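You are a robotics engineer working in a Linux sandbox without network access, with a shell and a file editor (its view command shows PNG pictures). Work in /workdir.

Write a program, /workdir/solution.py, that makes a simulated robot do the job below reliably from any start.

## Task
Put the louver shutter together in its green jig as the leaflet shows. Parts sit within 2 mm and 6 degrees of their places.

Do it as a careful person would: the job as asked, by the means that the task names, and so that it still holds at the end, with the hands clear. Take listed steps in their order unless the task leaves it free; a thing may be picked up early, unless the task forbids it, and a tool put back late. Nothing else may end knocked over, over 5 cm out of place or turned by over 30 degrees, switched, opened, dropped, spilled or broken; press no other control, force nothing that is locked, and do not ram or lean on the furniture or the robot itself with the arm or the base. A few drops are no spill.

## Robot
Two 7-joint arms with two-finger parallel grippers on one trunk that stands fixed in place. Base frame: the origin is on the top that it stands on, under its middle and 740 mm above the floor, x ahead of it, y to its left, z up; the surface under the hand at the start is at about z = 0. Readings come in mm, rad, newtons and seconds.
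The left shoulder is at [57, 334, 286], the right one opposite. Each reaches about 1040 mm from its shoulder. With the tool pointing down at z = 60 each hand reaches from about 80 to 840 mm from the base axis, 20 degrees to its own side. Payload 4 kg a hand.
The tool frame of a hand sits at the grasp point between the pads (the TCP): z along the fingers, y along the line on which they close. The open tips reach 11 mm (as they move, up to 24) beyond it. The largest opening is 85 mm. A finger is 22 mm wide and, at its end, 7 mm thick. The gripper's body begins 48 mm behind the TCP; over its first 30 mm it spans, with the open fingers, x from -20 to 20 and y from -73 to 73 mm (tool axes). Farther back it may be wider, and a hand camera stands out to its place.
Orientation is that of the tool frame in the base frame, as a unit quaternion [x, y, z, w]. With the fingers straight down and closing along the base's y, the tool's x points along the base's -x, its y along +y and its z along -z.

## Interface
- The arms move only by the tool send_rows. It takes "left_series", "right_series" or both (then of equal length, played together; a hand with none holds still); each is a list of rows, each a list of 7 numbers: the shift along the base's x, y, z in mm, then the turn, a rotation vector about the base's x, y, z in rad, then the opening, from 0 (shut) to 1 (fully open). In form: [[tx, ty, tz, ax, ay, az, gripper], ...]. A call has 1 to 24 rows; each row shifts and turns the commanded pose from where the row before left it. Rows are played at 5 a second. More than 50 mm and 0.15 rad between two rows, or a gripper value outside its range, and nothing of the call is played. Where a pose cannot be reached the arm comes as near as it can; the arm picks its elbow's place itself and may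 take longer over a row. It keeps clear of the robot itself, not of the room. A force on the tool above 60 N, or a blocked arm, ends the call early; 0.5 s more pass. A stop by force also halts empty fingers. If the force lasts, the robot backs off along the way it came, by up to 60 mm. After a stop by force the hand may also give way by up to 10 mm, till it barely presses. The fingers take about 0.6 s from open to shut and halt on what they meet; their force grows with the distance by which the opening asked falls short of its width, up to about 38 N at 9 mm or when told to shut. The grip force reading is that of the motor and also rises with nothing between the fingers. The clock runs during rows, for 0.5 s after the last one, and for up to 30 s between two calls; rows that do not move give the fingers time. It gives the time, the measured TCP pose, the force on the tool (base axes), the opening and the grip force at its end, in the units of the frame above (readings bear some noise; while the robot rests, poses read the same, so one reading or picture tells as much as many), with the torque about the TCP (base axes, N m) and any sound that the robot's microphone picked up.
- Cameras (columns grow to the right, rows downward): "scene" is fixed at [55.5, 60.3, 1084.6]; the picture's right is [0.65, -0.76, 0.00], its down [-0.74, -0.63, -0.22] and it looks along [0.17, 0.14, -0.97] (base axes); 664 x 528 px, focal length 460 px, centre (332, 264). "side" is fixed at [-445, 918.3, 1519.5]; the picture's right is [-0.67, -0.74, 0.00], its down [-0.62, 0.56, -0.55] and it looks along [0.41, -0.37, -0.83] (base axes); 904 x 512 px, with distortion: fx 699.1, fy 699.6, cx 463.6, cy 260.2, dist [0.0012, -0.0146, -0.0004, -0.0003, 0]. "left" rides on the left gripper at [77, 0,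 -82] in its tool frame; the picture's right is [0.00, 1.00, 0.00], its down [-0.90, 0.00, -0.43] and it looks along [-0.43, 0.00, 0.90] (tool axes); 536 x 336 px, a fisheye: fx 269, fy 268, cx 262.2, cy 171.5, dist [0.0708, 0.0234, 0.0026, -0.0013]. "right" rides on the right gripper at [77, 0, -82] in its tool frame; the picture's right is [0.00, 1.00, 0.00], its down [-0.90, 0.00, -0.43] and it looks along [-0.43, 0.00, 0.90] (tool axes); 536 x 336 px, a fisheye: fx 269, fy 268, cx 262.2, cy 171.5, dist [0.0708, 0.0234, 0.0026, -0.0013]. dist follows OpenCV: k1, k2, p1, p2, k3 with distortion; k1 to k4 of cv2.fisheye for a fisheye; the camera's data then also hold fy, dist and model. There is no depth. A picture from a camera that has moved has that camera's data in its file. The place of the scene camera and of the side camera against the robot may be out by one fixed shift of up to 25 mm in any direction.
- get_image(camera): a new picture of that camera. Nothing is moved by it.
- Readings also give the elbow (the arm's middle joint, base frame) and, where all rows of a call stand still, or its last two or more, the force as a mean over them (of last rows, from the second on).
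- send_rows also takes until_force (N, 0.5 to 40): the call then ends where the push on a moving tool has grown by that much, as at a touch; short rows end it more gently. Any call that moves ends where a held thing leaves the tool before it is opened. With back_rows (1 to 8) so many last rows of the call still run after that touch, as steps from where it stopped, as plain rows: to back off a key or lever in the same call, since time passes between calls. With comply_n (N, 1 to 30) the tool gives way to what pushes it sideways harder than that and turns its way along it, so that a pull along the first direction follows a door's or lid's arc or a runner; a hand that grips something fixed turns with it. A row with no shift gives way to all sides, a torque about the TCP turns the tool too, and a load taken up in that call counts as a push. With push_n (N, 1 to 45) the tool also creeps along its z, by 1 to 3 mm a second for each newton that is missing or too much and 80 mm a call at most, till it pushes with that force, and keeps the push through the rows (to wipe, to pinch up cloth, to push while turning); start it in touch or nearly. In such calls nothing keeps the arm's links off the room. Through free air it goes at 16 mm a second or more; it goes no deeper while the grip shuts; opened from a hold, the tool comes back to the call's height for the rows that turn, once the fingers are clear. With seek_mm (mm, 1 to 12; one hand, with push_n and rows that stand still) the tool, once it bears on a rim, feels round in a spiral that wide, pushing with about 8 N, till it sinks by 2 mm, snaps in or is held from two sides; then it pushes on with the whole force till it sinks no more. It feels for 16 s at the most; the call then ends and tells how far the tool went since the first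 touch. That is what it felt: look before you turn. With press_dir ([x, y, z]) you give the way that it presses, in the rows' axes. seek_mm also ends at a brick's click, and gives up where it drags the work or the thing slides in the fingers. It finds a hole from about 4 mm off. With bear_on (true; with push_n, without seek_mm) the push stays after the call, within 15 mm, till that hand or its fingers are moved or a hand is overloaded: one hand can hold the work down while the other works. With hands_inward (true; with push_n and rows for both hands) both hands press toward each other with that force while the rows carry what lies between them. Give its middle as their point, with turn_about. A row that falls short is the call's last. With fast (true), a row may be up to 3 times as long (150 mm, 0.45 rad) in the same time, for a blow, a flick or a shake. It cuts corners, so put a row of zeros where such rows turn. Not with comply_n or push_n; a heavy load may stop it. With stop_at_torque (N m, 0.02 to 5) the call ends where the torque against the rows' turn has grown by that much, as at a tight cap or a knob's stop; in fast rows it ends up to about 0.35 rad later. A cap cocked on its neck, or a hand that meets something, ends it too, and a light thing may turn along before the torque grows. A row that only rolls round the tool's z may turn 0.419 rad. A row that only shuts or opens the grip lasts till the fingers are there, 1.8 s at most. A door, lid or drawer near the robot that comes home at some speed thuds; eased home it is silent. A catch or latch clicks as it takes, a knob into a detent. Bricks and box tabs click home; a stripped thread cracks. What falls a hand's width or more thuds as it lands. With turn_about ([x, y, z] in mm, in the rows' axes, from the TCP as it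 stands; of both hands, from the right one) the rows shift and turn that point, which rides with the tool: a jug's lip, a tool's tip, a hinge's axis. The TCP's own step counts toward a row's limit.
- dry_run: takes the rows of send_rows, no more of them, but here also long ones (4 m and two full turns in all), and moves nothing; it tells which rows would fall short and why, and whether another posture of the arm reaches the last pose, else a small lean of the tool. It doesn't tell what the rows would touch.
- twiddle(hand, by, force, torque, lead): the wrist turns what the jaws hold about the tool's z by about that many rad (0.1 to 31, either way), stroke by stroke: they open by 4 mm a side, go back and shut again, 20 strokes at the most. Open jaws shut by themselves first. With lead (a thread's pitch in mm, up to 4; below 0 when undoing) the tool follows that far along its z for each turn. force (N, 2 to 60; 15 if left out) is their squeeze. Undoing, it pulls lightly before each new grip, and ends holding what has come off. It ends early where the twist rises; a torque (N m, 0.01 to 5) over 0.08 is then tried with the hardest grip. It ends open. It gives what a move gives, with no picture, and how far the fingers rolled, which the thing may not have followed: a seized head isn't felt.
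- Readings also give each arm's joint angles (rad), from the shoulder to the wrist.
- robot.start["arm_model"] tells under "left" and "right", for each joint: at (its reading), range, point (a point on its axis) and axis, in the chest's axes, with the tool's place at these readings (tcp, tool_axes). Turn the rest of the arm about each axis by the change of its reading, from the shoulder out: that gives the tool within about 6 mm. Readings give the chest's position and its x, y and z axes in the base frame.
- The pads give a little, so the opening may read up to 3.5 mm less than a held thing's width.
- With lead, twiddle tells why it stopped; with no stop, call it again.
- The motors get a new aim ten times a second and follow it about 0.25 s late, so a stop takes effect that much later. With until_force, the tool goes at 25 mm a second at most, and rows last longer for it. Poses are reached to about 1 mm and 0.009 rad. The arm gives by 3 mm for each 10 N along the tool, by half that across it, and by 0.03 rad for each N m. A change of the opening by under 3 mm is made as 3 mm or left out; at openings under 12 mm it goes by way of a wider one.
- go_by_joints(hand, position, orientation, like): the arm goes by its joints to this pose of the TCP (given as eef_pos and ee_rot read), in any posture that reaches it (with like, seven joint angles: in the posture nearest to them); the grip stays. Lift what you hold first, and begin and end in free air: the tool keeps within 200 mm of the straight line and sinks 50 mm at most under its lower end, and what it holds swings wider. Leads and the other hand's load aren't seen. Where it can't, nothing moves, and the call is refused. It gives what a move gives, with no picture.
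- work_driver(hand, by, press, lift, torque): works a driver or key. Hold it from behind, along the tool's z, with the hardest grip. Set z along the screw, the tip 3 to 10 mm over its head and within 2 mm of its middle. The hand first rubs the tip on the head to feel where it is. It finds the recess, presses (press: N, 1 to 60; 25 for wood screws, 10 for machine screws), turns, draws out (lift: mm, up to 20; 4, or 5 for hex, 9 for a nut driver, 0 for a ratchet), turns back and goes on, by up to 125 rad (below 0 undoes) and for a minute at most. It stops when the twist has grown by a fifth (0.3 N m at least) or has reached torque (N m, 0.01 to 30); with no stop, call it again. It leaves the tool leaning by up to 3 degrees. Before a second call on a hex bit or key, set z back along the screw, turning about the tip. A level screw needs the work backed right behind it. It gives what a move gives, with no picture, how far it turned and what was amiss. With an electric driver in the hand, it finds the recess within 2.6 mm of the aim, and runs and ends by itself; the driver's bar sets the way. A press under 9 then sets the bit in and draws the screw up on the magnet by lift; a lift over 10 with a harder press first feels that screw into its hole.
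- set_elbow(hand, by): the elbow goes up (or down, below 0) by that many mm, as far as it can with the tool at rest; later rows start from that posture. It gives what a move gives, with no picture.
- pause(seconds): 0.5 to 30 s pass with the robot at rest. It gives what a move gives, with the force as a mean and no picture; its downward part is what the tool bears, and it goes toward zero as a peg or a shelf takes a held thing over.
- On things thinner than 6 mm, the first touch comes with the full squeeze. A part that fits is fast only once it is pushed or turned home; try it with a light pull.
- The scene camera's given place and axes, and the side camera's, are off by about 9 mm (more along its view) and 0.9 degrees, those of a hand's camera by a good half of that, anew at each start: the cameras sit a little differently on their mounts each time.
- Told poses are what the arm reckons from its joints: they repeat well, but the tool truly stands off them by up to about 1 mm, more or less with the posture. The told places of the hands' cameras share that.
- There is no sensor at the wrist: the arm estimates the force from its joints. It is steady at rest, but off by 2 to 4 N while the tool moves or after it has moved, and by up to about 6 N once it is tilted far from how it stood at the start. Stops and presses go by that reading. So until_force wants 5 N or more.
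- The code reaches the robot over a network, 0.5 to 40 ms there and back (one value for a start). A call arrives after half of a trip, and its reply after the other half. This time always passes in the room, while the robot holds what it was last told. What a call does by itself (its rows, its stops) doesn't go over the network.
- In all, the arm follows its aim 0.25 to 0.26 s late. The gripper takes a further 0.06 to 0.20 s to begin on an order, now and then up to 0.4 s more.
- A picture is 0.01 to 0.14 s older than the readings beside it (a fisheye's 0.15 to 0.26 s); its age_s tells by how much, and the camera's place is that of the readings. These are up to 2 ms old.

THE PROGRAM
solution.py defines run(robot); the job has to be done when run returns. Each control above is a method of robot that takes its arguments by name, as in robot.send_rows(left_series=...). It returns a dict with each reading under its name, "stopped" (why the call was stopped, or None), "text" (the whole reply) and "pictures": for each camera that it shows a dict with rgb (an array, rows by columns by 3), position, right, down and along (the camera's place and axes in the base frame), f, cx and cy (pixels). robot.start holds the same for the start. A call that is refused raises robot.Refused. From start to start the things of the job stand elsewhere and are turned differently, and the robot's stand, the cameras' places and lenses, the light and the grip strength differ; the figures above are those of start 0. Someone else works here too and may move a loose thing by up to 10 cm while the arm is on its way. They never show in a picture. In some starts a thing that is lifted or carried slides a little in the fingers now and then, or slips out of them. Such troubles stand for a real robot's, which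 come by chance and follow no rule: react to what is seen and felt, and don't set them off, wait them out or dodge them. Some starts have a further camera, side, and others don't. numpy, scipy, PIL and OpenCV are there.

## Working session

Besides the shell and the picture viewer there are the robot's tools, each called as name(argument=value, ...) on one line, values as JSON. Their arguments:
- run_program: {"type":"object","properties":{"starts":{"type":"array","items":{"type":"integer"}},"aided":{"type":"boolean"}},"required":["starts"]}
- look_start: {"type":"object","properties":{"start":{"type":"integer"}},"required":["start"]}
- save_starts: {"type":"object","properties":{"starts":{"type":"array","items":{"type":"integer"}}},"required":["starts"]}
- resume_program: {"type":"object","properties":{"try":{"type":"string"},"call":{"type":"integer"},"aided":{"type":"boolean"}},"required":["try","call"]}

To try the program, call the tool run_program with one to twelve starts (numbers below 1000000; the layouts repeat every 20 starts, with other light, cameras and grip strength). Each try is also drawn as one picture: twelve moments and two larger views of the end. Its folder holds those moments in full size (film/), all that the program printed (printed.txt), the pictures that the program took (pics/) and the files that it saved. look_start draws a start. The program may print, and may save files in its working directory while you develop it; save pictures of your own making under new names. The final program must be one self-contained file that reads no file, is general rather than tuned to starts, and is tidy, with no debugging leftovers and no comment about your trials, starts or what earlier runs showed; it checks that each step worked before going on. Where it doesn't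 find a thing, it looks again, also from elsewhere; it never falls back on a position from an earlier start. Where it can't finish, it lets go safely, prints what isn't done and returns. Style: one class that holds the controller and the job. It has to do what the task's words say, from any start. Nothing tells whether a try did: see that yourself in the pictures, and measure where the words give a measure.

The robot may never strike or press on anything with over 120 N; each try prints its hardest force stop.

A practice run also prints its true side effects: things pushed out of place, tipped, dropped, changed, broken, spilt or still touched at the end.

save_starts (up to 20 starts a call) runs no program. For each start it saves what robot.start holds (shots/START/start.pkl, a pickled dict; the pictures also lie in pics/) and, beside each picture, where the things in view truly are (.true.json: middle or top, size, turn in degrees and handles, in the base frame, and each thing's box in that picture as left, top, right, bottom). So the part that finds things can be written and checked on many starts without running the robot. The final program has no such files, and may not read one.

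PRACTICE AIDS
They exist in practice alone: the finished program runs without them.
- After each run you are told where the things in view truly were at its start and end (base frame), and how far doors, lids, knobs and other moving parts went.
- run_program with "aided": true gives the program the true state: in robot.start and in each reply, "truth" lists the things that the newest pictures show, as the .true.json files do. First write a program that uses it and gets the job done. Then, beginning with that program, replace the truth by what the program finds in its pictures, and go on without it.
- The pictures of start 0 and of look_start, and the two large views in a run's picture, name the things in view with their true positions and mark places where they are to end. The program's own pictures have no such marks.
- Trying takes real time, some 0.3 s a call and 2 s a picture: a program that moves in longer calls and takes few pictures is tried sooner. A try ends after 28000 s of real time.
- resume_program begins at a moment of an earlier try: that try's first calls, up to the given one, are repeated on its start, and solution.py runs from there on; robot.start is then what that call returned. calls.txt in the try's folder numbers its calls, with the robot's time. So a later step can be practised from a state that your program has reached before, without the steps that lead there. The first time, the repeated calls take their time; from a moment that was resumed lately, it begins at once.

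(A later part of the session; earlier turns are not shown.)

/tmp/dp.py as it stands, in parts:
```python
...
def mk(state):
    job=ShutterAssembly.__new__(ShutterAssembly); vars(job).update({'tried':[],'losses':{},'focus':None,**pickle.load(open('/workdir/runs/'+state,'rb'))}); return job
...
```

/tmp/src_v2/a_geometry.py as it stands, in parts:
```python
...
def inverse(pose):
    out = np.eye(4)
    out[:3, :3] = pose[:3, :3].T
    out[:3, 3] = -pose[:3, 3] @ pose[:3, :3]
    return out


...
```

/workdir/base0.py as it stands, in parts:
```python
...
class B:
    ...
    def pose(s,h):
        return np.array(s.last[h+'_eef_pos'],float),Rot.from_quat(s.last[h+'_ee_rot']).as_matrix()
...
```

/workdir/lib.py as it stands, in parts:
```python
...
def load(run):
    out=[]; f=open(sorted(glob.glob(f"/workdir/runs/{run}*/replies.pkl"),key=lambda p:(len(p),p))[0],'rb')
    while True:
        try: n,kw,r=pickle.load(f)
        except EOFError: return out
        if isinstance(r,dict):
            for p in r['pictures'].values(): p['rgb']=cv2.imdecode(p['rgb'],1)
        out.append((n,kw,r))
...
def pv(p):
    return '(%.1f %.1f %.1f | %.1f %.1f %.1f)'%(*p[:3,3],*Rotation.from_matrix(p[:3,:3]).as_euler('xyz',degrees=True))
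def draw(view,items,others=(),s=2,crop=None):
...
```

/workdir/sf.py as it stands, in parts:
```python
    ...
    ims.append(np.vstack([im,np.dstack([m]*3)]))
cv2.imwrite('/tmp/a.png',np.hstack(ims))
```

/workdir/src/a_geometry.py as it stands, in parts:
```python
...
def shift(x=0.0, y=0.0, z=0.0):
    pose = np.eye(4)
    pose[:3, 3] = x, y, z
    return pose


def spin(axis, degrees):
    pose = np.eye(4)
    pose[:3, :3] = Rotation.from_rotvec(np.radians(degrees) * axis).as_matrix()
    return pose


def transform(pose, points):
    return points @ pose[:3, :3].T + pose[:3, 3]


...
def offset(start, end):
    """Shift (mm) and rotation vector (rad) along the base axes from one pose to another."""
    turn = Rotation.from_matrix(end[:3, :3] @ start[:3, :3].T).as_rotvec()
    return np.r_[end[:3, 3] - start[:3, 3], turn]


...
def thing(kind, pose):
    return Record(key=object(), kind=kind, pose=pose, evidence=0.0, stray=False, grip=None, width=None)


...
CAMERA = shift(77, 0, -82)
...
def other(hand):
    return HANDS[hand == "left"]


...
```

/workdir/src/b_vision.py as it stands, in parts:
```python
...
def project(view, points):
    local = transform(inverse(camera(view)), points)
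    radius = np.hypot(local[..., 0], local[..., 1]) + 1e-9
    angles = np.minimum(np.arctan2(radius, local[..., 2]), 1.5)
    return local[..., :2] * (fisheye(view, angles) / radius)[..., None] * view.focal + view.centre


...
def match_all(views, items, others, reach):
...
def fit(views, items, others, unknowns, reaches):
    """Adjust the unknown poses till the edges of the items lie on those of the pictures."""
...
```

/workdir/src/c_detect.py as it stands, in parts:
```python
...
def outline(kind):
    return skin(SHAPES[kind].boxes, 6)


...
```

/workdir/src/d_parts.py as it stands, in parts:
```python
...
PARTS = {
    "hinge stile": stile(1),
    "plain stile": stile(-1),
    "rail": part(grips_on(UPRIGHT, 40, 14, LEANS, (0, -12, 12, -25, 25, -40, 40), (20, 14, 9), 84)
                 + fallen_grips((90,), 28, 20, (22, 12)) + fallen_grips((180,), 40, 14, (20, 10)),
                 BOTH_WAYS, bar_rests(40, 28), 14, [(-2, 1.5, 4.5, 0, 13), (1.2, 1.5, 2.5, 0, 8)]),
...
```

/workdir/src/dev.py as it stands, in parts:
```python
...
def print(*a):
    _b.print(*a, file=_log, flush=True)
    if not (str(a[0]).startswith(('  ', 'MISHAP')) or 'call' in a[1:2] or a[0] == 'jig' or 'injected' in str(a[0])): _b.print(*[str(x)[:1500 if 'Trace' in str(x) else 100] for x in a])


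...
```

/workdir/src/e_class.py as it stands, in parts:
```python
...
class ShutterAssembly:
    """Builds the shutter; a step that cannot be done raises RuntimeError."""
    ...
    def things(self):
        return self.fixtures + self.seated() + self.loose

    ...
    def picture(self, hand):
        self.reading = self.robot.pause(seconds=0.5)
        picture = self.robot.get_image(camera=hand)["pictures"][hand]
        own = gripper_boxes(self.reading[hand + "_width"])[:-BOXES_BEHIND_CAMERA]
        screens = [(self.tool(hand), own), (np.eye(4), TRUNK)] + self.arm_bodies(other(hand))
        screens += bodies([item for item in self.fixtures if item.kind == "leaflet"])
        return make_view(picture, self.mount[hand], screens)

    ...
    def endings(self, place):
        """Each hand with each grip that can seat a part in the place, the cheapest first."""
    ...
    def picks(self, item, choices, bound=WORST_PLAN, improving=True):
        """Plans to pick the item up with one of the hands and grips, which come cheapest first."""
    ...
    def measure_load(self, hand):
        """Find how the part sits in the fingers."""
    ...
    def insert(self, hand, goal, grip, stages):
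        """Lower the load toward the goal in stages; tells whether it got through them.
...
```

```bash
cd /workdir; cat > /tmp/evs.py <<'EOF'
import sys; sys.path.insert(0,'/workdir')
from lib import *
import builtins
DS=pickle.load(open('/tmp/slats.pkl','rb'))
def setup(s):
    job=ShutterAssembly.__new__(ShutterAssembly); vars(job).update({'tried':[],'losses':{},**pickle.loads(s['state'])})
    r=dict(s['reply']); r['pictures']={k:dict(p,rgb=cv2.imdecode(p['rgb'],1)) for k,p in r['pictures'].items()}
    class R:
        def pause(_,**k): return s['reading']
        def get_image(_,**k): return r
        def true(_,i): return ''
    job.robot=R(); job.reading=s['reading']; hand=s['hand']; tool=job.tool(hand); t=s['truth']
    job.loose=[i for i in job.loose if i.kind!='slat']
    c=np.array(t['centre']); local=transform(inverse(tool),c)
    g=min((g for g in PARTS['slat'].grips if g.seats),key=lambda g:np.linalg.norm(inverse(g.tool)[:3,3]-local)+ 100*abs((tool@inverse(g.tool))[2,0]))
    it=thing('slat',tool@inverse(g.tool)); it.grip=inverse(g.tool); it.width=5.6
    job.held={hand:it,other(hand):None}
    return job,it,tool,g
def lean(g): return round(np.degrees(np.arcsin(abs(g.tool[0,2]))))
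def evaluate(perturb=np.eye(4),show=True,ds=DS):
    res=[]; pr=builtins.print
    for k,s in enumerate(ds):
        job,it,tool,g=setup(s); it.grip=perturb@it.grip; g0=it.grip; seen=[]
        m=job.measure
        job.measure=lambda *a:(seen.append(m(*a)),seen[-1])[1]
        builtins.print=lambda *a,**k:None
        job.measure_load(s['hand']); builtins.print=pr
        p=tool@it.grip; t=s['truth']; d=(np.array(t['centre'])-p[:3,3])@p[:3,:3]
        z=transform(p,outline('slat'))[:,2]
        dz=(t['foot_top_z'][1]-t['foot_top_z'][0])-(z.max()-z.min())
        # sign x toward the camera
        sx=np.sign((inverse(p)@tool@CAMERA)[0,3]); res.append([d[0]*sx,d[1],d[2],dz,seen[-1],lean(g)])
        if show and (abs(d[0])>1.9 or abs(d[2])>2.2 or abs(dz)>3.5 or seen[-1]<0.5): print(k,s['run'],s['call'],s['hand'],'lean',lean(g),np.round(res[-1],1),round(seen[-1],2),pv(inverse(g0)@it.grip))
    res=np.array(res)
    for l in sorted(set(res[:,5])):
        q=res[res[:,5]==l]; print('lean',l,len(q),'mean',q.mean(0)[:5],'sd',q.std(0)[:5],'bad',(np.abs(q[:,0])>2).sum())
    return res
if __name__=='__main__':
    evaluate()
EOF
time python3 /tmp/evs.py
```

```text
1 021_start1 335 left lean 9 [2.3 0.3 1.5 1.8 0.8 9. ] 0.79 (0.5 -0.6 0.3 | -0.2 10.0 -0.2)
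4 021_start1 411 left lean 9 [ 2.  -0.2  1.2  1.5  0.8  9. ] 0.85 (0.2 -0.4 0.0 | -0.1 9.0 -0.3)
8 021_start1 526 right lean 20 [-3.4 -0.3  9.  17.   0.6 20. ] 0.55 (6.1 0.4 -5.6 | 0.8 -4.7 -0.0)
9 021_start1 535 right lean 20 [ 3.4 -0.1  2.5  4.   0.5 20. ] 0.54 (-1.4 -0.1 -0.5 | 0.5 -11.7 -0.4)
33 022_start3 527 right lean 20 [ 0.7  1.   0.4  1.3  0.5 20. ] 0.49 (0.5 -0.7 1.8 | -1.2 -0.2 0.4)
45 022_start3 761 right lean 9 [ -5.    0.7   8.  -10.5   0.6   9. ] 0.61 (1.6 -0.0 3.4 | 0.1 5.0 0.5)
46 022_start8 292 right lean 14 [-0.  -0.9 -3.7 -3.2  0.7 14. ] 0.65 (0.8 0.7 3.5 | 0.5 1.6 -0.3)
49 022_start8 354 right lean 9 [-0.5 -0.5 -7.8  5.   0.7  9. ] 0.66 (1.3 0.6 7.4 | 0.2 -3.7 -0.2)
52 022_start8 420 right lean 14 [-0.4  0.5 -4.7  0.5  0.7 14. ] 0.69 (-1.8 -0.5 4.7 | -0.1 -1.2 -0.4)
62 022_start8 670 right lean 14 [-0.6 -0.  -3.   0.9  0.5 14. ] 0.46 (-2.1 -0.1 2.2 | -0.3 -1.5 -0.1)
171 033_start22 820 left lean 14 [ 0.3  0.8  2.3  0.2  0.5 14. ] 0.55 (-0.6 -0.6 -1.8 | 0.2 -0.1 0.2)
173 033_start25 794 left lean 9 [-3.5  0.1 -0.3 -4.4  0.8  9. ] 0.77 (3.6 0.0 0.0 | -0.1 2.2 -0.2)
174 033_start25 811 left lean 9 [-3.   0.7  1.2  3.   0.6  9. ] 0.59 (-3.0 -0.1 0.2 | -0.3 -0.2 -0.3)
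187 033_start27 992 left lean 9 [-0.3  0.  -2.3  4.3  0.6  9. ] 0.56 (-0.6 -0.4 2.5 | -0.7 2.3 -0.1)
188 033_start27 1007 left lean 9 [ 0.2  0.   3.1 18.9  0.5  9. ] 0.54 (-2.7 -0.2 -2.6 | 0.0 1.0 -0.2)
189 033_start27 1022 left lean 9 [-3.6  0.1  2.4 19.   0.4  9. ] 0.44 (1.4 -0.3 -1.7 | 0.0 2.5 -0.4)
190 033_start27 1041 left lean 9 [ 0.3  0.3  4.1 19.6  0.5  9. ] 0.54 (-3.0 -0.4 -3.3 | -0.1 0.8 -0.1)
191 033_start27 1072 left lean 9 [-3.1  0.8  1.  -4.4  0.6  9. ] 0.61 (4.1 -0.4 -0.0 | 0.2 2.8 0.1)
192 033_start27 1086 left lean 9 [-0.1  0.4  3.8 24.   0.4  9. ] 0.41 (0.3 -0.4 -1.1 | 0.3 2.6 -0.0)
lean 9.0 69 mean [0.18 0.04 0.61 0.72 0.74] sd [1.21 0.45 1.67 5.25 0.1 ] bad 7
lean 14.0 104 mean [ 0.41 -0.04 -0.09 -0.52  0.78] sd [0.66 0.57 1.04 1.02 0.09] bad 0
lean 20.0 27 mean [-0.02 -0.1   0.1   0.54  0.75] sd [1.07 0.68 1.99 3.42 0.09] bad 2
lean 26.0 3 mean [ 0.28 -0.75 -0.88 -0.77  0.73] sd [0.61 0.26 0.44 1.26 0.02] bad 0
real	1m12.043s
user	1m9.966s
sys	0m2.220s
```

```bash
cd /workdir; cat > /tmp/mo.py <<'EOF'
exec(open('/tmp/evs.py').read().split("if __name__")[0])
ims=[]
for k in map(int,sys.argv[1:]):
    s=DS[k]; job,it,tool,g=setup(s); v=job.picture(s['hand']); job.measure_load(s['hand']); it.pose=tool@it.grip
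    c=int(project(v,tool[:3,3])[0]*4)
    raw=cv2.resize(v.rgb[...,::-1].astype(np.uint8),None,fx=4,fy=4,interpolation=cv2.INTER_CUBIC)[40:500,c-75:c+75]
    im=draw(v,[it],job.things(),4)[40:500,c-75:c+75]; cv2.putText(im,str(k),(3,20),0,.6,(255,255,255),2)
    ims.append(np.vstack([raw,im]))
cv2.imwrite('/tmp/a.png',np.hstack(ims))
EOF
python3 /tmp/mo.py 1 8 9 45 49 173 174 187 188 191 171 62
```

```text
  in hand 0.79 (0.5 -0.6 0.3 | -0.2 10.0 -0.2) 5.9 
  in hand 0.55 (6.1 0.4 -5.6 | 0.8 -4.7 -0.0) 5.9 
  in hand 0.54 (-1.4 -0.1 -0.5 | 0.5 -11.7 -0.4) 5.9 
  in hand 0.61 (1.6 -0.0 3.4 | 0.1 5.0 0.5) 6.0 
  in hand 0.66 (1.3 0.6 7.4 | 0.2 -3.7 -0.2) 5.9 
  in hand 0.77 (3.6 0.0 0.0 | -0.1 2.2 -0.2) 6.1 
  in hand 0.59 (-3.0 -0.1 0.2 | -0.3 -0.2 -0.3) 6.1 
  in hand 0.56 (-0.6 -0.4 2.5 | -0.7 2.3 -0.1) 6.0 
  in hand 0.54 (-2.7 -0.2 -2.6 | 0.0 1.0 -0.2) 6.0 
  in hand 0.61 (4.1 -0.4 -0.0 | 0.2 2.8 0.1) 6.0 
  in hand 0.55 (-0.6 -0.6 -1.8 | 0.2 -0.1 0.2) 5.9 
  in hand 0.46 (-2.1 -0.1 2.2 | -0.3 -1.5 -0.1) 6.3 
```

View /tmp/a.png

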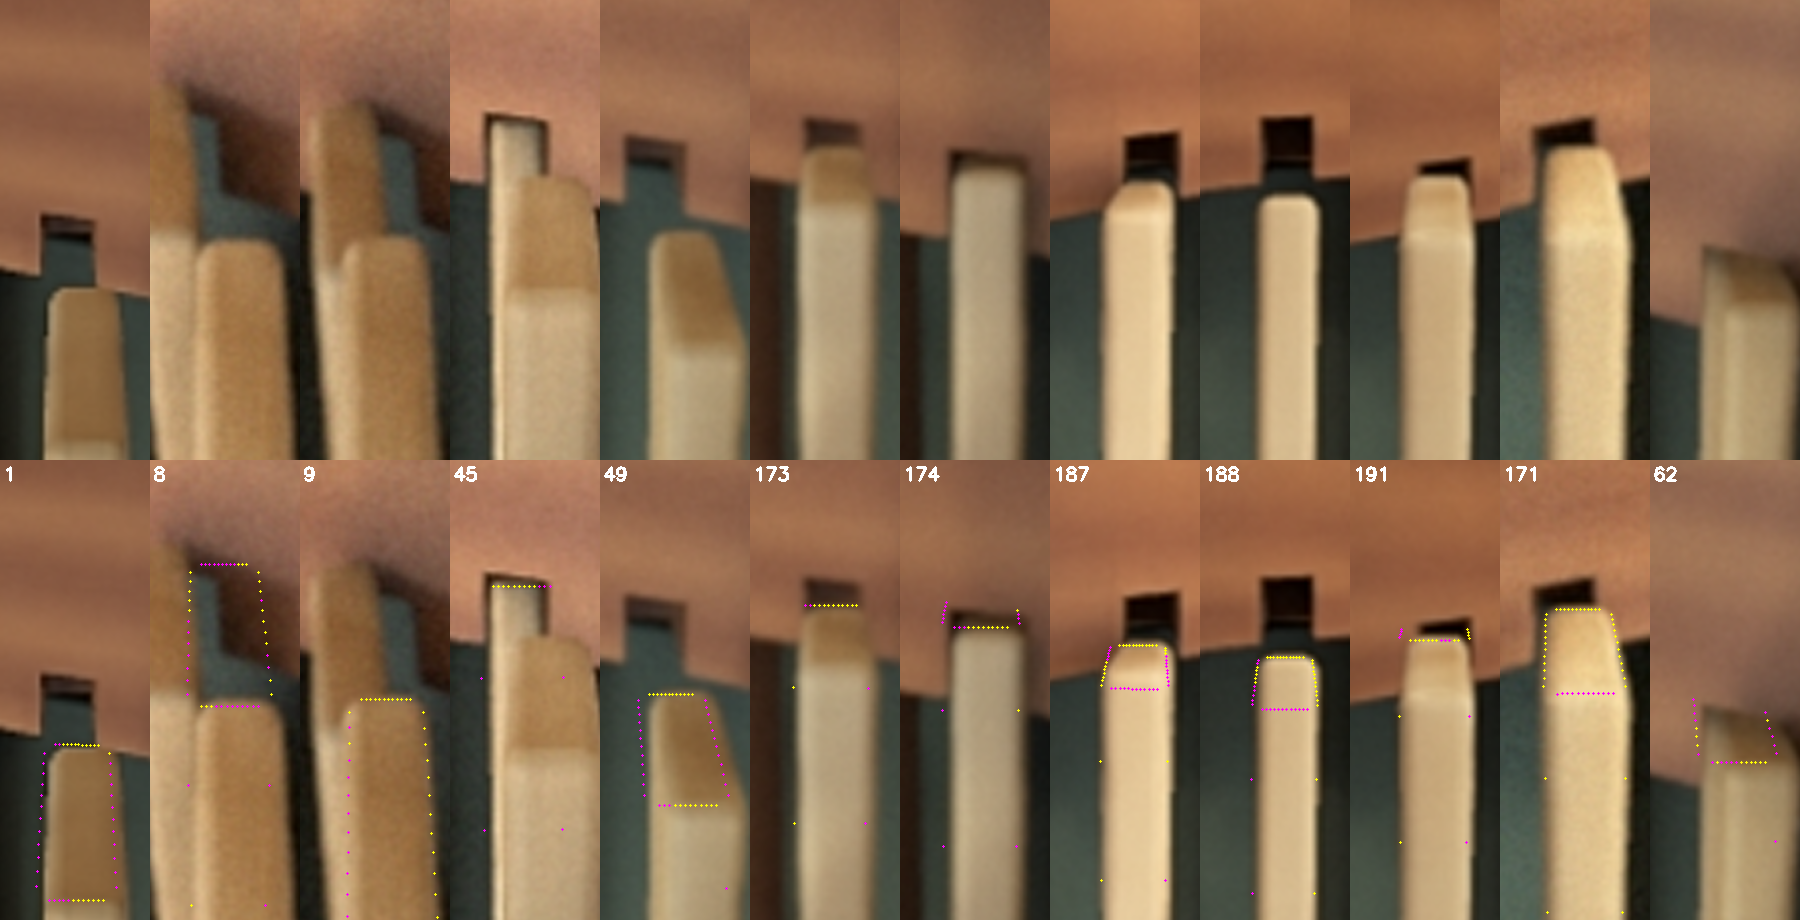

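```bash
cd /workdir; cat > /tmp/ev2.py <<'EOF'
exec(open('/tmp/evs.py').read().split("if __name__")[0])
import lib
K=float(sys.argv[1])
def best_fit(view, spread, others, guesses, reaches):
    item, results = spread.owner, []
    for item.pose in guesses:
        fit([view], [item], others, [spread], reaches)
        change = offset(spread.prior, item.pose)
        votes = [m.weights * np.exp(-(m.error / 1.2) ** 2) for m in match_all([view], [item], others, 2)]
        e=sum(vote.sum() for vote in votes) / (sum(len(vote) for vote in votes) + K)*(50+K)/55
        results.append((e - 0.05 * np.sqrt(change @ spread.precision @ change), item.pose))
    item.pose = max(results, key=lambda result: result[0])[1]
lib.best_fit=best_fit
ds=[s for s in DS if s['run']>='027']
for p in (np.eye(4),shift(0,0,-4)@spin(Y,4),shift(2,0,0)@spin(Y,-4)):
    evaluate(p,ds=ds); print()
EOF
(python3 /tmp/ev2.py 5 > /tmp/o5.txt &  python3 /tmp/ev2.py 25 > /tmp/o25.txt; wait); cat /tmp/o5.txt; echo ======; cat /tmp/o25.txt
```

```text
91 033_start22 820 left lean 14 [ 0.3  0.8  2.3  0.2  0.5 14. ] 0.55 (-0.6 -0.6 -1.8 | 0.2 -0.1 0.2)
93 033_start25 794 left lean 9 [-3.5  0.1 -0.3 -4.4  0.8  9. ] 0.77 (3.6 0.0 0.0 | -0.1 2.2 -0.2)
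94 033_start25 811 left lean 9 [-3.   0.7  1.2  3.   0.6  9. ] 0.59 (-3.0 -0.1 0.2 | -0.3 -0.2 -0.3)
107 033_start27 992 left lean 9 [-0.3  0.  -2.3  4.3  0.6  9. ] 0.56 (-0.6 -0.4 2.5 | -0.7 2.3 -0.1)
108 033_start27 1007 left lean 9 [ 0.2  0.   3.1 18.9  0.5  9. ] 0.54 (-2.7 -0.2 -2.6 | 0.0 1.0 -0.2)
109 033_start27 1022 left lean 9 [-3.6  0.1  2.4 19.   0.4  9. ] 0.44 (1.4 -0.3 -1.7 | 0.0 2.5 -0.4)
110 033_start27 1041 left lean 9 [ 0.3  0.3  4.1 19.6  0.5  9. ] 0.54 (-3.0 -0.4 -3.3 | -0.1 0.8 -0.1)
111 033_start27 1072 left lean 9 [-3.1  0.8  1.  -4.4  0.6  9. ] 0.61 (4.1 -0.4 -0.0 | 0.2 2.8 0.1)
112 033_start27 1086 left lean 9 [-0.1  0.4  3.8 24.   0.4  9. ] 0.41 (0.3 -0.4 -1.1 | 0.3 2.6 -0.0)
lean 9.0 41 mean [-0.05 -0.    0.79  1.55  0.73] sd [1.13 0.47 1.12 6.4  0.12] bad 4
lean 14.0 67 mean [ 0.4  -0.08  0.21 -0.59  0.81] sd [0.66 0.52 0.7  0.94 0.07] bad 0
lean 20.0 13 mean [-0.23 -0.1  -0.3  -0.14  0.79] sd [0.57 0.62 0.6  0.77 0.02] bad 0
lean 26.0 2 mean [ 0.23 -0.68 -1.02 -0.28  0.71] sd [0.75 0.29 0.48 1.29 0.  ] bad 0

10 027_start14 448 right lean 14 [-2.7  0.2 -3.1 -1.6  0.7 14. ] 0.66 (-0.7 -0.4 0.7 | 0.4 2.3 0.3)
17 027_start15 535 right lean 14 [-2.1 -0.8 -2.8 -1.9  0.7 14. ] 0.69 (0.3 1.2 0.2 | -0.8 -3.2 -0.1)
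24 027_start17 552 right lean 14 [-1.5 -1.  -2.8 -1.4  0.6 14. ] 0.62 (1.4 0.0 -0.3 | -0.3 -3.3 0.2)
25 027_start18 348 right lean 14 [-0.3 -0.6 -2.5 -1.1  0.8 14. ] 0.83 (-2.5 0.8 -0.6 | -0.1 4.5 -0.1)
26 027_start18 380 right lean 14 [-1.2 -0.3 -2.4 -0.   0.8 14. ] 0.79 (-2.5 0.6 -0.6 | 0.4 3.5 -0.2)
27 027_start18 409 right lean 14 [-1.  -0.8 -2.7 -0.4  0.8 14. ] 0.79 (-1.9 0.3 -0.7 | 0.5 4.8 -0.1)
28 027_start18 443 right lean 14 [-0.8  0.2 -3.5 -2.1  0.8 14. ] 0.79 (-1.6 0.2 -0.4 | -0.7 4.9 -0.2)
29 027_start18 475 right lean 14 [-1.  -0.7 -2.6 -1.7  0.8 14. ] 0.79 (-1.2 0.3 -0.7 | -0.4 4.9 -0.2)
31 027_start18 517 right lean 14 [-4.1  0.5 -3.5 -4.4  0.6 14. ] 0.65 (-1.1 -0.5 -1.2 | -0.3 -1.7 0.3)
33 027_start19 377 right lean 20 [-4.5  0.5 -2.9 -3.3  0.7 20. ] 0.65 (-0.8 -0.4 0.1 | -0.3 -2.7 0.1)
38 027_start19 496 right lean 14 [-3.3  0.1 -3.1 -3.6  0.7 14. ] 0.67 (-0.5 -0.2 0.1 | -0.1 -2.3 0.2)
48 032_start21 313 right lean 14 [-2.   0.8 -2.9 -2.1  0.7 14. ] 0.72 (0.2 -0.5 -0.9 | -0.4 -2.1 0.3)
54 032_start21 470 left lean 9 [-2.3  0.4 -4.3 -4.9  0.6  9. ] 0.63 (-0.8 -0.1 -0.2 | -0.7 -1.6 0.3)
61 032_start23 424 right lean 14 [-2.2  0.6 -2.1  1.1  0.8 14. ] 0.77 (-1.8 -0.8 -0.5 | 0.1 3.7 0.1)
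66 032_start26 472 left lean 26 [-1.5 -0.4 -2.3  0.1  0.7 26. ] 0.7 (1.4 0.1 -0.3 | -0.2 -3.4 -0.1)
73 032_start33 407 left lean 9 [-1.9 -0.2 -3.6 -3.   0.7  9. ] 0.69 (-0.1 -0.3 -0.4 | -0.2 -2.1 0.2)
77 032_start33 494 right lean 14 [-2.2  0.6 -3.  -2.4  0.7 14. ] 0.67 (-0.1 -0.0 -0.2 | -0.8 -2.4 0.1)
83 032_start52 466 left lean 9 [-3.2 -0.4 -5.4 -5.   0.7  9. ] 0.65 (-0.9 -0.5 1.1 | -0.4 -1.1 0.3)
85 032_start52 499 left lean 9 [-3.1  0.2 -4.2 -4.8  0.7  9. ] 0.67 (-0.5 -0.7 0.4 | -0.4 -1.0 0.2)
94 033_start25 811 left lean 9 [-3.9  0.8 -0.4  0.7  0.5  9. ] 0.54 (-1.4 -0.1 -2.1 | -0.2 -2.9 -0.3)
100 033_start25 1129 left lean 9 [-1.7  0.2 -3.3 -3.7  0.7  9. ] 0.72 (0.4 -0.2 -1.1 | -0.5 -2.4 0.1)
101 033_start27 524 right lean 20 [-1.8  0.3 -3.4  0.1  0.8 20. ] 0.75 (-2.6 -0.1 0.7 | 1.0 4.0 -0.2)
107 033_start27 992 left lean 9 [-1.   0.1 -4.4  3.   0.5  9. ] 0.54 (-2.9 -0.4 1.1 | -0.6 2.1 -0.0)
108 033_start27 1007 left lean 9 [-5.2 -0.1 -0.4 18.4  0.4  9. ] 0.43 (-0.1 -0.1 -3.0 | -0.0 4.6 -0.0)
109 033_start27 1022 left lean 9 [-7.   0.1  1.1 16.2  0.5  9. ] 0.5 (1.9 -0.4 -4.1 | -0.2 4.7 -0.2)
110 033_start27 1041 left lean 9 [-0.5  0.3  0.6 13.6  0.4  9. ] 0.42 (-5.0 -0.4 -3.2 | -0.1 1.4 -0.0)
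111 033_start27 1072 left lean 9 [ 0.3  0.8  0.7 -4.7  0.6  9. ] 0.55 (-1.9 -0.4 -3.3 | 0.0 1.6 -0.1)
112 033_start27 1086 left lean 9 [-4.9  0.4  0.8 16.6  0.6  9. ] 0.58 (2.7 -0.5 -1.9 | -0.2 2.6 -0.2)
116 033_start27 1172 right lean 14 [-3.9 -0.3 -1.2 -3.8  0.6 14. ] 0.63 (0.1 0.4 -2.0 | -0.6 -1.3 -0.1)
121 033_start40 831 left lean 14 [-2.5  0.3 -3.3 -3.4  0.7 14. ] 0.66 (-0.0 -0.7 1.4 | -0.2 -1.5 0.4)
122 033_start40 882 right lean 26 [-2.4 -0.8 -3.6 -3.2  0.7 26. ] 0.71 (-1.5 0.1 1.0 | 0.1 2.1 -0.2)
lean 9.0 41 mean [-0.77  0.01 -0.42  0.6   0.7 ] sd [1.78 0.46 1.71 5.42 0.12] bad 7
lean 14.0 67 mean [-0.26 -0.07 -0.75 -0.98  0.79] sd [1.22 0.52 1.31 1.22 0.08] bad 9
lean 20.0 13 mean [-0.87 -0.04 -1.02 -0.39  0.77] sd [1.2  0.66 0.96 1.11 0.04] bad 1
lean 26.0 2 mean [-1.96 -0.59 -2.94 -1.59  0.7 ] sd [0.45 0.21 0.63 1.65 0.  ] bad 1

31 027_start18 517 right lean 14 [-0.7  0.3 -2.4  0.6  0.7 14. ] 0.7 (-0.6 -0.2 1.2 | -0.5 2.4 0.6)
91 033_start22 820 left lean 14 [ 0.3  0.8  2.6 -6.   0.5 14. ] 0.54 (-0.5 -0.6 -2.1 | 0.2 -0.6 0.2)
92 033_start22 834 left lean 14 [-1.   0.5  2.  -3.9  0.6 14. ] 0.59 (1.1 -0.7 -1.3 | 0.0 -0.9 -0.1)
93 033_start25 794 left lean 9 [-3.3  0.2  0.4 -5.1  0.8  9. ] 0.76 (3.2 0.0 -0.4 | -0.0 -1.3 -0.1)
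96 033_start25 928 left lean 9 [-3.3  0.4  1.4 -3.9  0.7  9. ] 0.7 (-2.5 -0.1 -1.8 | 0.1 1.5 -0.0)
106 033_start27 980 left lean 9 [-2.6  0.4 -1.1 -7.9  0.6  9. ] 0.63 (2.2 -0.2 0.9 | 0.1 1.3 -0.2)
107 033_start27 992 left lean 9 [-2.8 -0.1 -1.8 -1.1  0.7  9. ] 0.7 (2.0 -0.2 1.9 | 0.1 1.1 0.0)
108 033_start27 1007 left lean 9 [-3.   0.2  1.6 21.   0.7  9. ] 0.7 (0.5 -0.4 -1.4 | 0.1 1.5 0.2)
109 033_start27 1022 left lean 9 [-2.6  0.1  2.1 23.7  0.7  9. ] 0.73 (0.4 -0.4 -1.4 | 0.1 1.5 -0.0)
110 033_start27 1041 left lean 9 [-3.2  0.3  1.9 24.3  0.7  9. ] 0.68 (0.5 -0.4 -1.4 | 0.1 1.4 0.1)
111 033_start27 1072 left lean 9 [-2.4  0.7  0.1 -8.4  0.7  9. ] 0.71 (3.2 -0.3 1.0 | 0.1 1.2 -0.2)
112 033_start27 1086 left lean 9 [-1.6  0.5  3.3 18.   0.8  9. ] 0.77 (1.5 -0.5 -0.7 | 0.1 2.2 0.0)
113 033_start27 1129 left lean 9 [-3.3 -0.8  0.7 -9.4  0.7  9. ] 0.69 (-3.2 0.2 0.8 | -0.0 -1.0 0.1)
114 033_start27 1142 left lean 9 [ 1.2  0.3  0.9 -3.7  0.8  9. ] 0.77 (-0.5 -0.4 0.4 | 0.2 -0.4 0.0)
116 033_start27 1172 right lean 14 [-1.9 -0.3  1.  -4.8  0.7 14. ] 0.72 (-0.7 0.3 -0.9 | 0.1 -1.0 0.6)
lean 9.0 41 mean [-0.41  0.02  0.61  0.89  0.76] sd [1.45 0.48 0.91 7.33 0.07] bad 9
lean 14.0 67 mean [ 0.52 -0.09  0.3  -0.81  0.81] sd [0.64 0.52 0.85 1.33 0.07] bad 0
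lean 20.0 13 mean [ 0.19 -0.11  0.3  -0.2   0.79] sd [0.74 0.61 0.92 0.96 0.03] bad 0
lean 26.0 2 mean [ 0.35 -0.69 -0.93 -0.2   0.72] sd [0.68 0.29 0.42 1.43 0.  ] bad 0

======
91 033_start22 820 left lean 14 [ 0.3  0.8  2.3  0.2  0.5 14. ] 0.55 (-0.6 -0.6 -1.8 | 0.2 -0.1 0.2)
94 033_start25 811 left lean 9 [-3.   0.7  1.2  3.   0.6  9. ] 0.59 (-3.0 -0.1 0.2 | -0.3 -0.2 -0.3)
107 033_start27 992 left lean 9 [-0.3  0.  -2.3  4.3  0.6  9. ] 0.56 (-0.6 -0.4 2.5 | -0.7 2.3 -0.1)
108 033_start27 1007 left lean 9 [ 0.2  0.   3.1 18.9  0.5  9. ] 0.54 (-2.7 -0.2 -2.6 | 0.0 1.0 -0.2)
109 033_start27 1022 left lean 9 [ 0.8  0.1  4.5 16.3  0.5  9. ] 0.52 (-3.0 -0.3 -3.5 | 0.1 0.9 -0.2)
110 033_start27 1041 left lean 9 [ 0.3  0.3  4.1 19.6  0.5  9. ] 0.54 (-3.0 -0.4 -3.3 | -0.1 0.8 -0.1)
111 033_start27 1072 left lean 9 [ 0.7  0.7  3.  -0.3  0.6  9. ] 0.57 (0.3 -0.3 -1.9 | 0.1 0.1 -0.1)
112 033_start27 1086 left lean 9 [-3.1  0.5  3.1 22.   0.6  9. ] 0.58 (3.4 -0.5 -0.5 | -0.1 1.6 -0.2)
lean 9.0 41 mean [0.12 0.   0.78 1.59 0.73] sd [0.82 0.47 1.33 5.95 0.1 ] bad 2
lean 14.0 67 mean [ 0.44 -0.08  0.2  -0.57  0.81] sd [0.6  0.52 0.69 0.91 0.07] bad 0
lean 20.0 13 mean [-0.23 -0.1  -0.3  -0.14  0.79] sd [0.57 0.62 0.6  0.77 0.02] bad 0
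lean 26.0 2 mean [ 0.23 -0.68 -1.02 -0.28  0.71] sd [0.75 0.29 0.48 1.29 0.  ] bad 0

10 027_start14 448 right lean 14 [-2.7  0.2 -3.1 -1.6  0.7 14. ] 0.66 (-0.7 -0.4 0.7 | 0.4 2.3 0.3)
17 027_start15 535 right lean 14 [-2.1 -0.8 -2.8 -1.9  0.7 14. ] 0.69 (0.3 1.2 0.2 | -0.8 -3.2 -0.1)
24 027_start17 552 right lean 14 [-1.5 -1.  -2.8 -1.4  0.6 14. ] 0.62 (1.4 0.0 -0.3 | -0.3 -3.3 0.2)
25 027_start18 348 right lean 14 [-0.3 -0.6 -2.5 -1.1  0.8 14. ] 0.83 (-2.5 0.8 -0.6 | -0.1 4.5 -0.1)
26 027_start18 380 right lean 14 [-1.2 -0.3 -2.4 -0.   0.8 14. ] 0.79 (-2.5 0.6 -0.6 | 0.4 3.5 -0.2)
27 027_start18 409 right lean 14 [-1.  -0.8 -2.7 -0.4  0.8 14. ] 0.79 (-1.9 0.3 -0.7 | 0.5 4.8 -0.1)
28 027_start18 443 right lean 14 [-0.8  0.2 -3.5 -2.1  0.8 14. ] 0.79 (-1.6 0.2 -0.4 | -0.7 4.9 -0.2)
29 027_start18 475 right lean 14 [-1.  -0.7 -2.6 -1.7  0.8 14. ] 0.79 (-1.2 0.3 -0.7 | -0.4 4.9 -0.2)
31 027_start18 517 right lean 14 [-4.1  0.5 -3.5 -4.4  0.6 14. ] 0.65 (-1.1 -0.5 -1.2 | -0.3 -1.7 0.3)
33 027_start19 377 right lean 20 [-4.4  0.5 -2.9 -3.3  0.6 20. ] 0.64 (-0.8 -0.3 0.1 | -0.3 -2.7 0.2)
38 027_start19 496 right lean 14 [-3.3  0.1 -3.1 -3.6  0.7 14. ] 0.67 (-0.5 -0.2 0.1 | -0.1 -2.3 0.2)
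48 032_start21 313 right lean 14 [-2.   0.8 -2.9 -2.1  0.7 14. ] 0.72 (0.2 -0.5 -0.9 | -0.4 -2.1 0.3)
54 032_start21 470 left lean 9 [-2.3  0.4 -4.3 -4.9  0.6  9. ] 0.63 (-0.8 -0.1 -0.2 | -0.7 -1.6 0.3)
61 032_start23 424 right lean 14 [-2.2  0.6 -2.1  1.1  0.8 14. ] 0.77 (-1.8 -0.8 -0.5 | 0.1 3.7 0.1)
66 032_start26 472 left lean 26 [-1.5 -0.4 -2.3  0.1  0.7 26. ] 0.7 (1.4 0.1 -0.3 | -0.2 -3.4 -0.1)
73 032_start33 407 left lean 9 [-2.6 -0.3 -4.5 -3.9  0.7  9. ] 0.71 (-0.9 -0.2 0.6 | -0.4 -1.5 0.2)
77 032_start33 494 right lean 14 [-2.2  0.6 -3.  -2.4  0.7 14. ] 0.67 (-0.1 -0.0 -0.2 | -0.8 -2.4 0.1)
83 032_start52 466 left lean 9 [-3.2 -0.4 -5.4 -5.   0.7  9. ] 0.65 (-0.9 -0.5 1.1 | -0.4 -1.1 0.3)
85 032_start52 499 left lean 9 [-3.1  0.2 -4.3 -4.9  0.7  9. ] 0.68 (-0.5 -0.7 0.4 | -0.4 -1.0 0.3)
94 033_start25 811 left lean 9 [-3.9  0.8 -0.4  0.7  0.5  9. ] 0.54 (-1.4 -0.1 -2.1 | -0.2 -2.9 -0.3)
100 033_start25 1129 left lean 9 [-1.7  0.2 -3.3 -3.7  0.7  9. ] 0.72 (0.4 -0.2 -1.1 | -0.5 -2.4 0.1)
101 033_start27 524 right lean 20 [-1.8  0.3 -3.4  0.1  0.8 20. ] 0.75 (-2.6 -0.1 0.7 | 1.0 4.0 -0.2)
107 033_start27 992 left lean 9 [-1.   0.1 -4.4  3.   0.5  9. ] 0.54 (-2.9 -0.4 1.1 | -0.6 2.1 -0.0)
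108 033_start27 1007 left lean 9 [-4.3  0.1 -0.3 21.6  0.5  9. ] 0.49 (-1.0 -0.3 -3.2 | -0.1 6.5 -0.3)
109 033_start27 1022 left lean 9 [-7.   0.1  1.1 16.2  0.5  9. ] 0.5 (1.9 -0.4 -4.1 | -0.2 4.7 -0.2)
110 033_start27 1041 left lean 9 [-0.5  0.3  0.6 13.6  0.4  9. ] 0.42 (-5.0 -0.4 -3.2 | -0.1 1.4 -0.0)
111 033_start27 1072 left lean 9 [ 0.3  0.8  0.7 -4.7  0.6  9. ] 0.55 (-1.9 -0.4 -3.3 | 0.0 1.6 -0.1)
112 033_start27 1086 left lean 9 [-4.9  0.4  0.8 16.6  0.6  9. ] 0.58 (2.7 -0.5 -1.9 | -0.2 2.6 -0.2)
116 033_start27 1172 right lean 14 [-3.9 -0.3 -1.2 -3.8  0.6 14. ] 0.63 (0.1 0.4 -2.0 | -0.6 -1.3 -0.1)
121 033_start40 831 left lean 14 [-2.5  0.3 -3.3 -3.4  0.7 14. ] 0.66 (-0.0 -0.7 1.4 | -0.2 -1.5 0.4)
122 033_start40 882 right lean 26 [-2.4 -0.8 -3.6 -3.2  0.7 26. ] 0.71 (-1.5 0.1 1.0 | 0.1 2.1 -0.2)
lean 9.0 41 mean [-0.76  0.02 -0.44  0.66  0.7 ] sd [1.74 0.46 1.76 5.71 0.11] bad 8
lean 14.0 67 mean [-0.25 -0.07 -0.75 -0.98  0.79] sd [1.23 0.52 1.31 1.22 0.08] bad 9
lean 20.0 13 mean [-0.77 -0.03 -0.88 -0.45  0.77] sd [1.23 0.64 1.11 1.14 0.05] bad 1
lean 26.0 2 mean [-1.96 -0.59 -2.94 -1.59  0.7 ] sd [0.45 0.21 0.63 1.65 0.  ] bad 1

91 033_start22 820 left lean 14 [ 0.3  0.8  2.6 -6.   0.5 14. ] 0.54 (-0.5 -0.6 -2.1 | 0.2 -0.6 0.2)
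92 033_start22 834 left lean 14 [-1.   0.5  2.  -3.9  0.6 14. ] 0.59 (1.1 -0.7 -1.3 | 0.0 -0.9 -0.1)
106 033_start27 980 left lean 9 [ 1.   0.5 -0.5 -6.1  0.7  9. ] 0.72 (-1.4 -0.3 0.3 | -0.2 0.2 -0.0)
107 033_start27 992 left lean 9 [-2.8 -0.1 -1.8 -1.1  0.7  9. ] 0.7 (2.0 -0.2 1.9 | 0.1 1.1 0.0)
108 033_start27 1007 left lean 9 [-3.   0.2  1.6 21.   0.7  9. ] 0.7 (0.5 -0.4 -1.4 | 0.1 1.5 0.2)
109 033_start27 1022 left lean 9 [-2.6  0.1  2.1 23.7  0.7  9. ] 0.73 (0.4 -0.4 -1.4 | 0.1 1.5 -0.0)
110 033_start27 1041 left lean 9 [-3.2  0.3  1.9 24.3  0.7  9. ] 0.68 (0.5 -0.4 -1.4 | 0.1 1.4 0.1)
112 033_start27 1086 left lean 9 [-1.7  0.5  3.4 18.5  0.8  9. ] 0.76 (1.5 -0.5 -0.8 | 0.1 2.0 -0.1)
114 033_start27 1142 left lean 9 [ 1.2  0.3  0.9 -3.7  0.8  9. ] 0.77 (-0.5 -0.4 0.4 | 0.2 -0.4 0.0)
116 033_start27 1172 right lean 14 [-1.9 -0.3  1.  -4.8  0.7 14. ] 0.72 (-0.7 0.3 -0.9 | 0.1 -1.0 0.6)
lean 9.0 41 mean [-0.03  0.02  0.68  1.52  0.75] sd [1.11 0.48 0.98 6.88 0.08] bad 4
lean 14.0 67 mean [ 0.51 -0.08  0.33 -0.83  0.81] sd [0.65 0.52 0.79 1.31 0.07] bad 0
lean 20.0 13 mean [ 0.08 -0.11  0.   -0.38  0.78] sd [0.76 0.61 1.02 1.05 0.05] bad 0
lean 26.0 2 mean [ 0.35 -0.69 -0.93 -0.2   0.72] sd [0.68 0.29 0.42 1.43 0.  ] bad 0
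```

```bash
cd /workdir; cat > /tmp/le.py <<'EOF'
exec(open('/tmp/dp.py').read().split('def dbg')[0])
seen=set()
for d in sorted(glob.glob('runs/0[23]*/'),reverse=True):
    if not glob.glob(d+'state_*.pkl') or d<'runs/021': continue
    lay=int(d.split('start')[1][:-1])%20
    if lay in seen: continue
    out={}
    for f in sorted(glob.glob(d+'state_*.pkl'),key=lambda f:int(f.split('_')[-1][:-4])):
        job=mk(f[5:]); nxt=[p for p in job.places if not p.item]
        if not nxt or nxt[0].name not in('slat 1','slat 4','slat 7') or nxt[0].name in out: continue
        job.tried=[]; e=job.endings(nxt[0]); items=[i for i in job.loose if i.kind=='slat']
        if not items: continue
        r=[]
        for L in (9,14,20,26):
            ee=[c for c in e if round(np.degrees(np.arcsin(abs(c.grip.tool[0,2]))))==L]
            pl=[p.cost for it in items for p in job.picks(it,ee)[:1]]
            r.append('%4.1f'%min(pl) if pl else '  - ')
        out[nxt[0].name]=' '.join(r)
    if out: seen.add(lay); print(lay,job.jig.pose[:2,3].round(),out,flush=True)
EOF
python3 /tmp/le.py
```

```text
0 [237. 221.] {'slat 1': ' 0.1  0.2  0.4  0.8', 'slat 4': ' 0.1  0.2  0.4  0.8'}
7 [337.  20.] {'slat 1': ' 0.4  0.4  0.4  0.8', 'slat 4': ' 1.1  0.6  0.7  1.1', 'slat 7': ' 8.9  8.3  8.5  8.9'}
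5 [288. 120.] {'slat 1': ' 0.1  0.2  0.4  0.8', 'slat 4': ' 0.1  0.2  0.4  0.8', 'slat 7': '10.3 10.3 11.2 11.5'}
2 [337.  20.] {'slat 1': ' 0.4  0.4  0.4  0.8', 'slat 4': ' 1.4  0.3  0.4  0.8', 'slat 7': '11.2 10.5 10.7 11.1'}
12 [337. 220.] {'slat 1': ' 0.3  0.2  0.4  0.8', 'slat 4': ' 0.4  0.3  0.4  0.8', 'slat 7': ' 9.4  9.5  9.7 10.1'}
13 [337.  20.] {'slat 1': ' 0.4  0.4  0.4  0.8', 'slat 4': ' 1.1  0.6  0.7  1.1', 'slat 7': ' 9.7  9.0  9.2  9.6'}
6 [337. -80.] {'slat 1': ' 1.0  0.2  0.4  0.8', 'slat 4': ' 0.5  0.1  0.4  0.8', 'slat 7': ' 7.5  7.4  7.6  8.0'}
3 [338.  21.] {'slat 1': ' 0.4  0.4  0.4  0.8', 'slat 4': ' 1.4  0.3  0.4  0.8', 'slat 7': ' 9.1  8.4  8.6  9.0'}
1 [337. 170.] {'slat 1': ' 0.4  0.3  0.4  0.8', 'slat 4': ' 0.4  0.4  0.4  0.8', 'slat 7': ' 7.9  8.0  8.3  8.8'}
19 [338.  21.] {'slat 1': ' 0.4  0.4  0.4  0.8', 'slat 4': ' 1.4  0.3  0.4  0.8', 'slat 7': ' 8.5  7.8  8.0  8.5'}
18 [338. -79.] {'slat 1': ' 1.0  0.2  0.4  0.8', 'slat 4': ' 0.5  0.1  0.4  0.8', 'slat 7': ' 9.4  9.3  9.5  9.9'}
17 [337.  21.] {'slat 1': ' 0.1  0.2  0.5  0.9', 'slat 4': ' 1.1  0.6  0.7  1.1', 'slat 7': ' 7.3  6.6  6.8  7.2'}
15 [337.  20.] {'slat 1': ' 0.4  0.4  0.4  0.8', 'slat 4': ' 1.4  0.3  0.4  0.8', 'slat 7': ' 8.2  7.6  7.8  8.2'}
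14 [337.  21.] {'slat 1': ' 0.4  0.4  0.4  0.8', 'slat 4': ' 1.4  0.3  0.4  0.8', 'slat 7': ' 9.3  8.6  8.8  9.2'}
4 [287. 120.] {'slat 1': ' 0.4  0.5  0.5  0.8', 'slat 4': ' 0.1  0.2  0.4  0.8', 'slat 7': ' 9.0  9.1  9.5  9.8'}
10 [338.  19.] {'slat 1': ' 0.4  0.4  0.4  0.8', 'slat 4': ' 1.5  0.3  0.4  0.8', 'slat 7': ' 9.4  8.8  9.0  9.4'}
8 [336. -80.] {'slat 1': ' 1.3  0.5  0.7  1.1', 'slat 4': ' 0.5  0.1  0.4  0.8', 'slat 7': ' 9.6  9.5  9.7 10.1'}
11 [287. -30.] {'slat 1': ' 0.2  0.2  0.8  1.1', 'slat 4': ' 3.7  0.8  0.4  0.8', 'slat 7': '10.6  8.0  7.9  8.3'}
```

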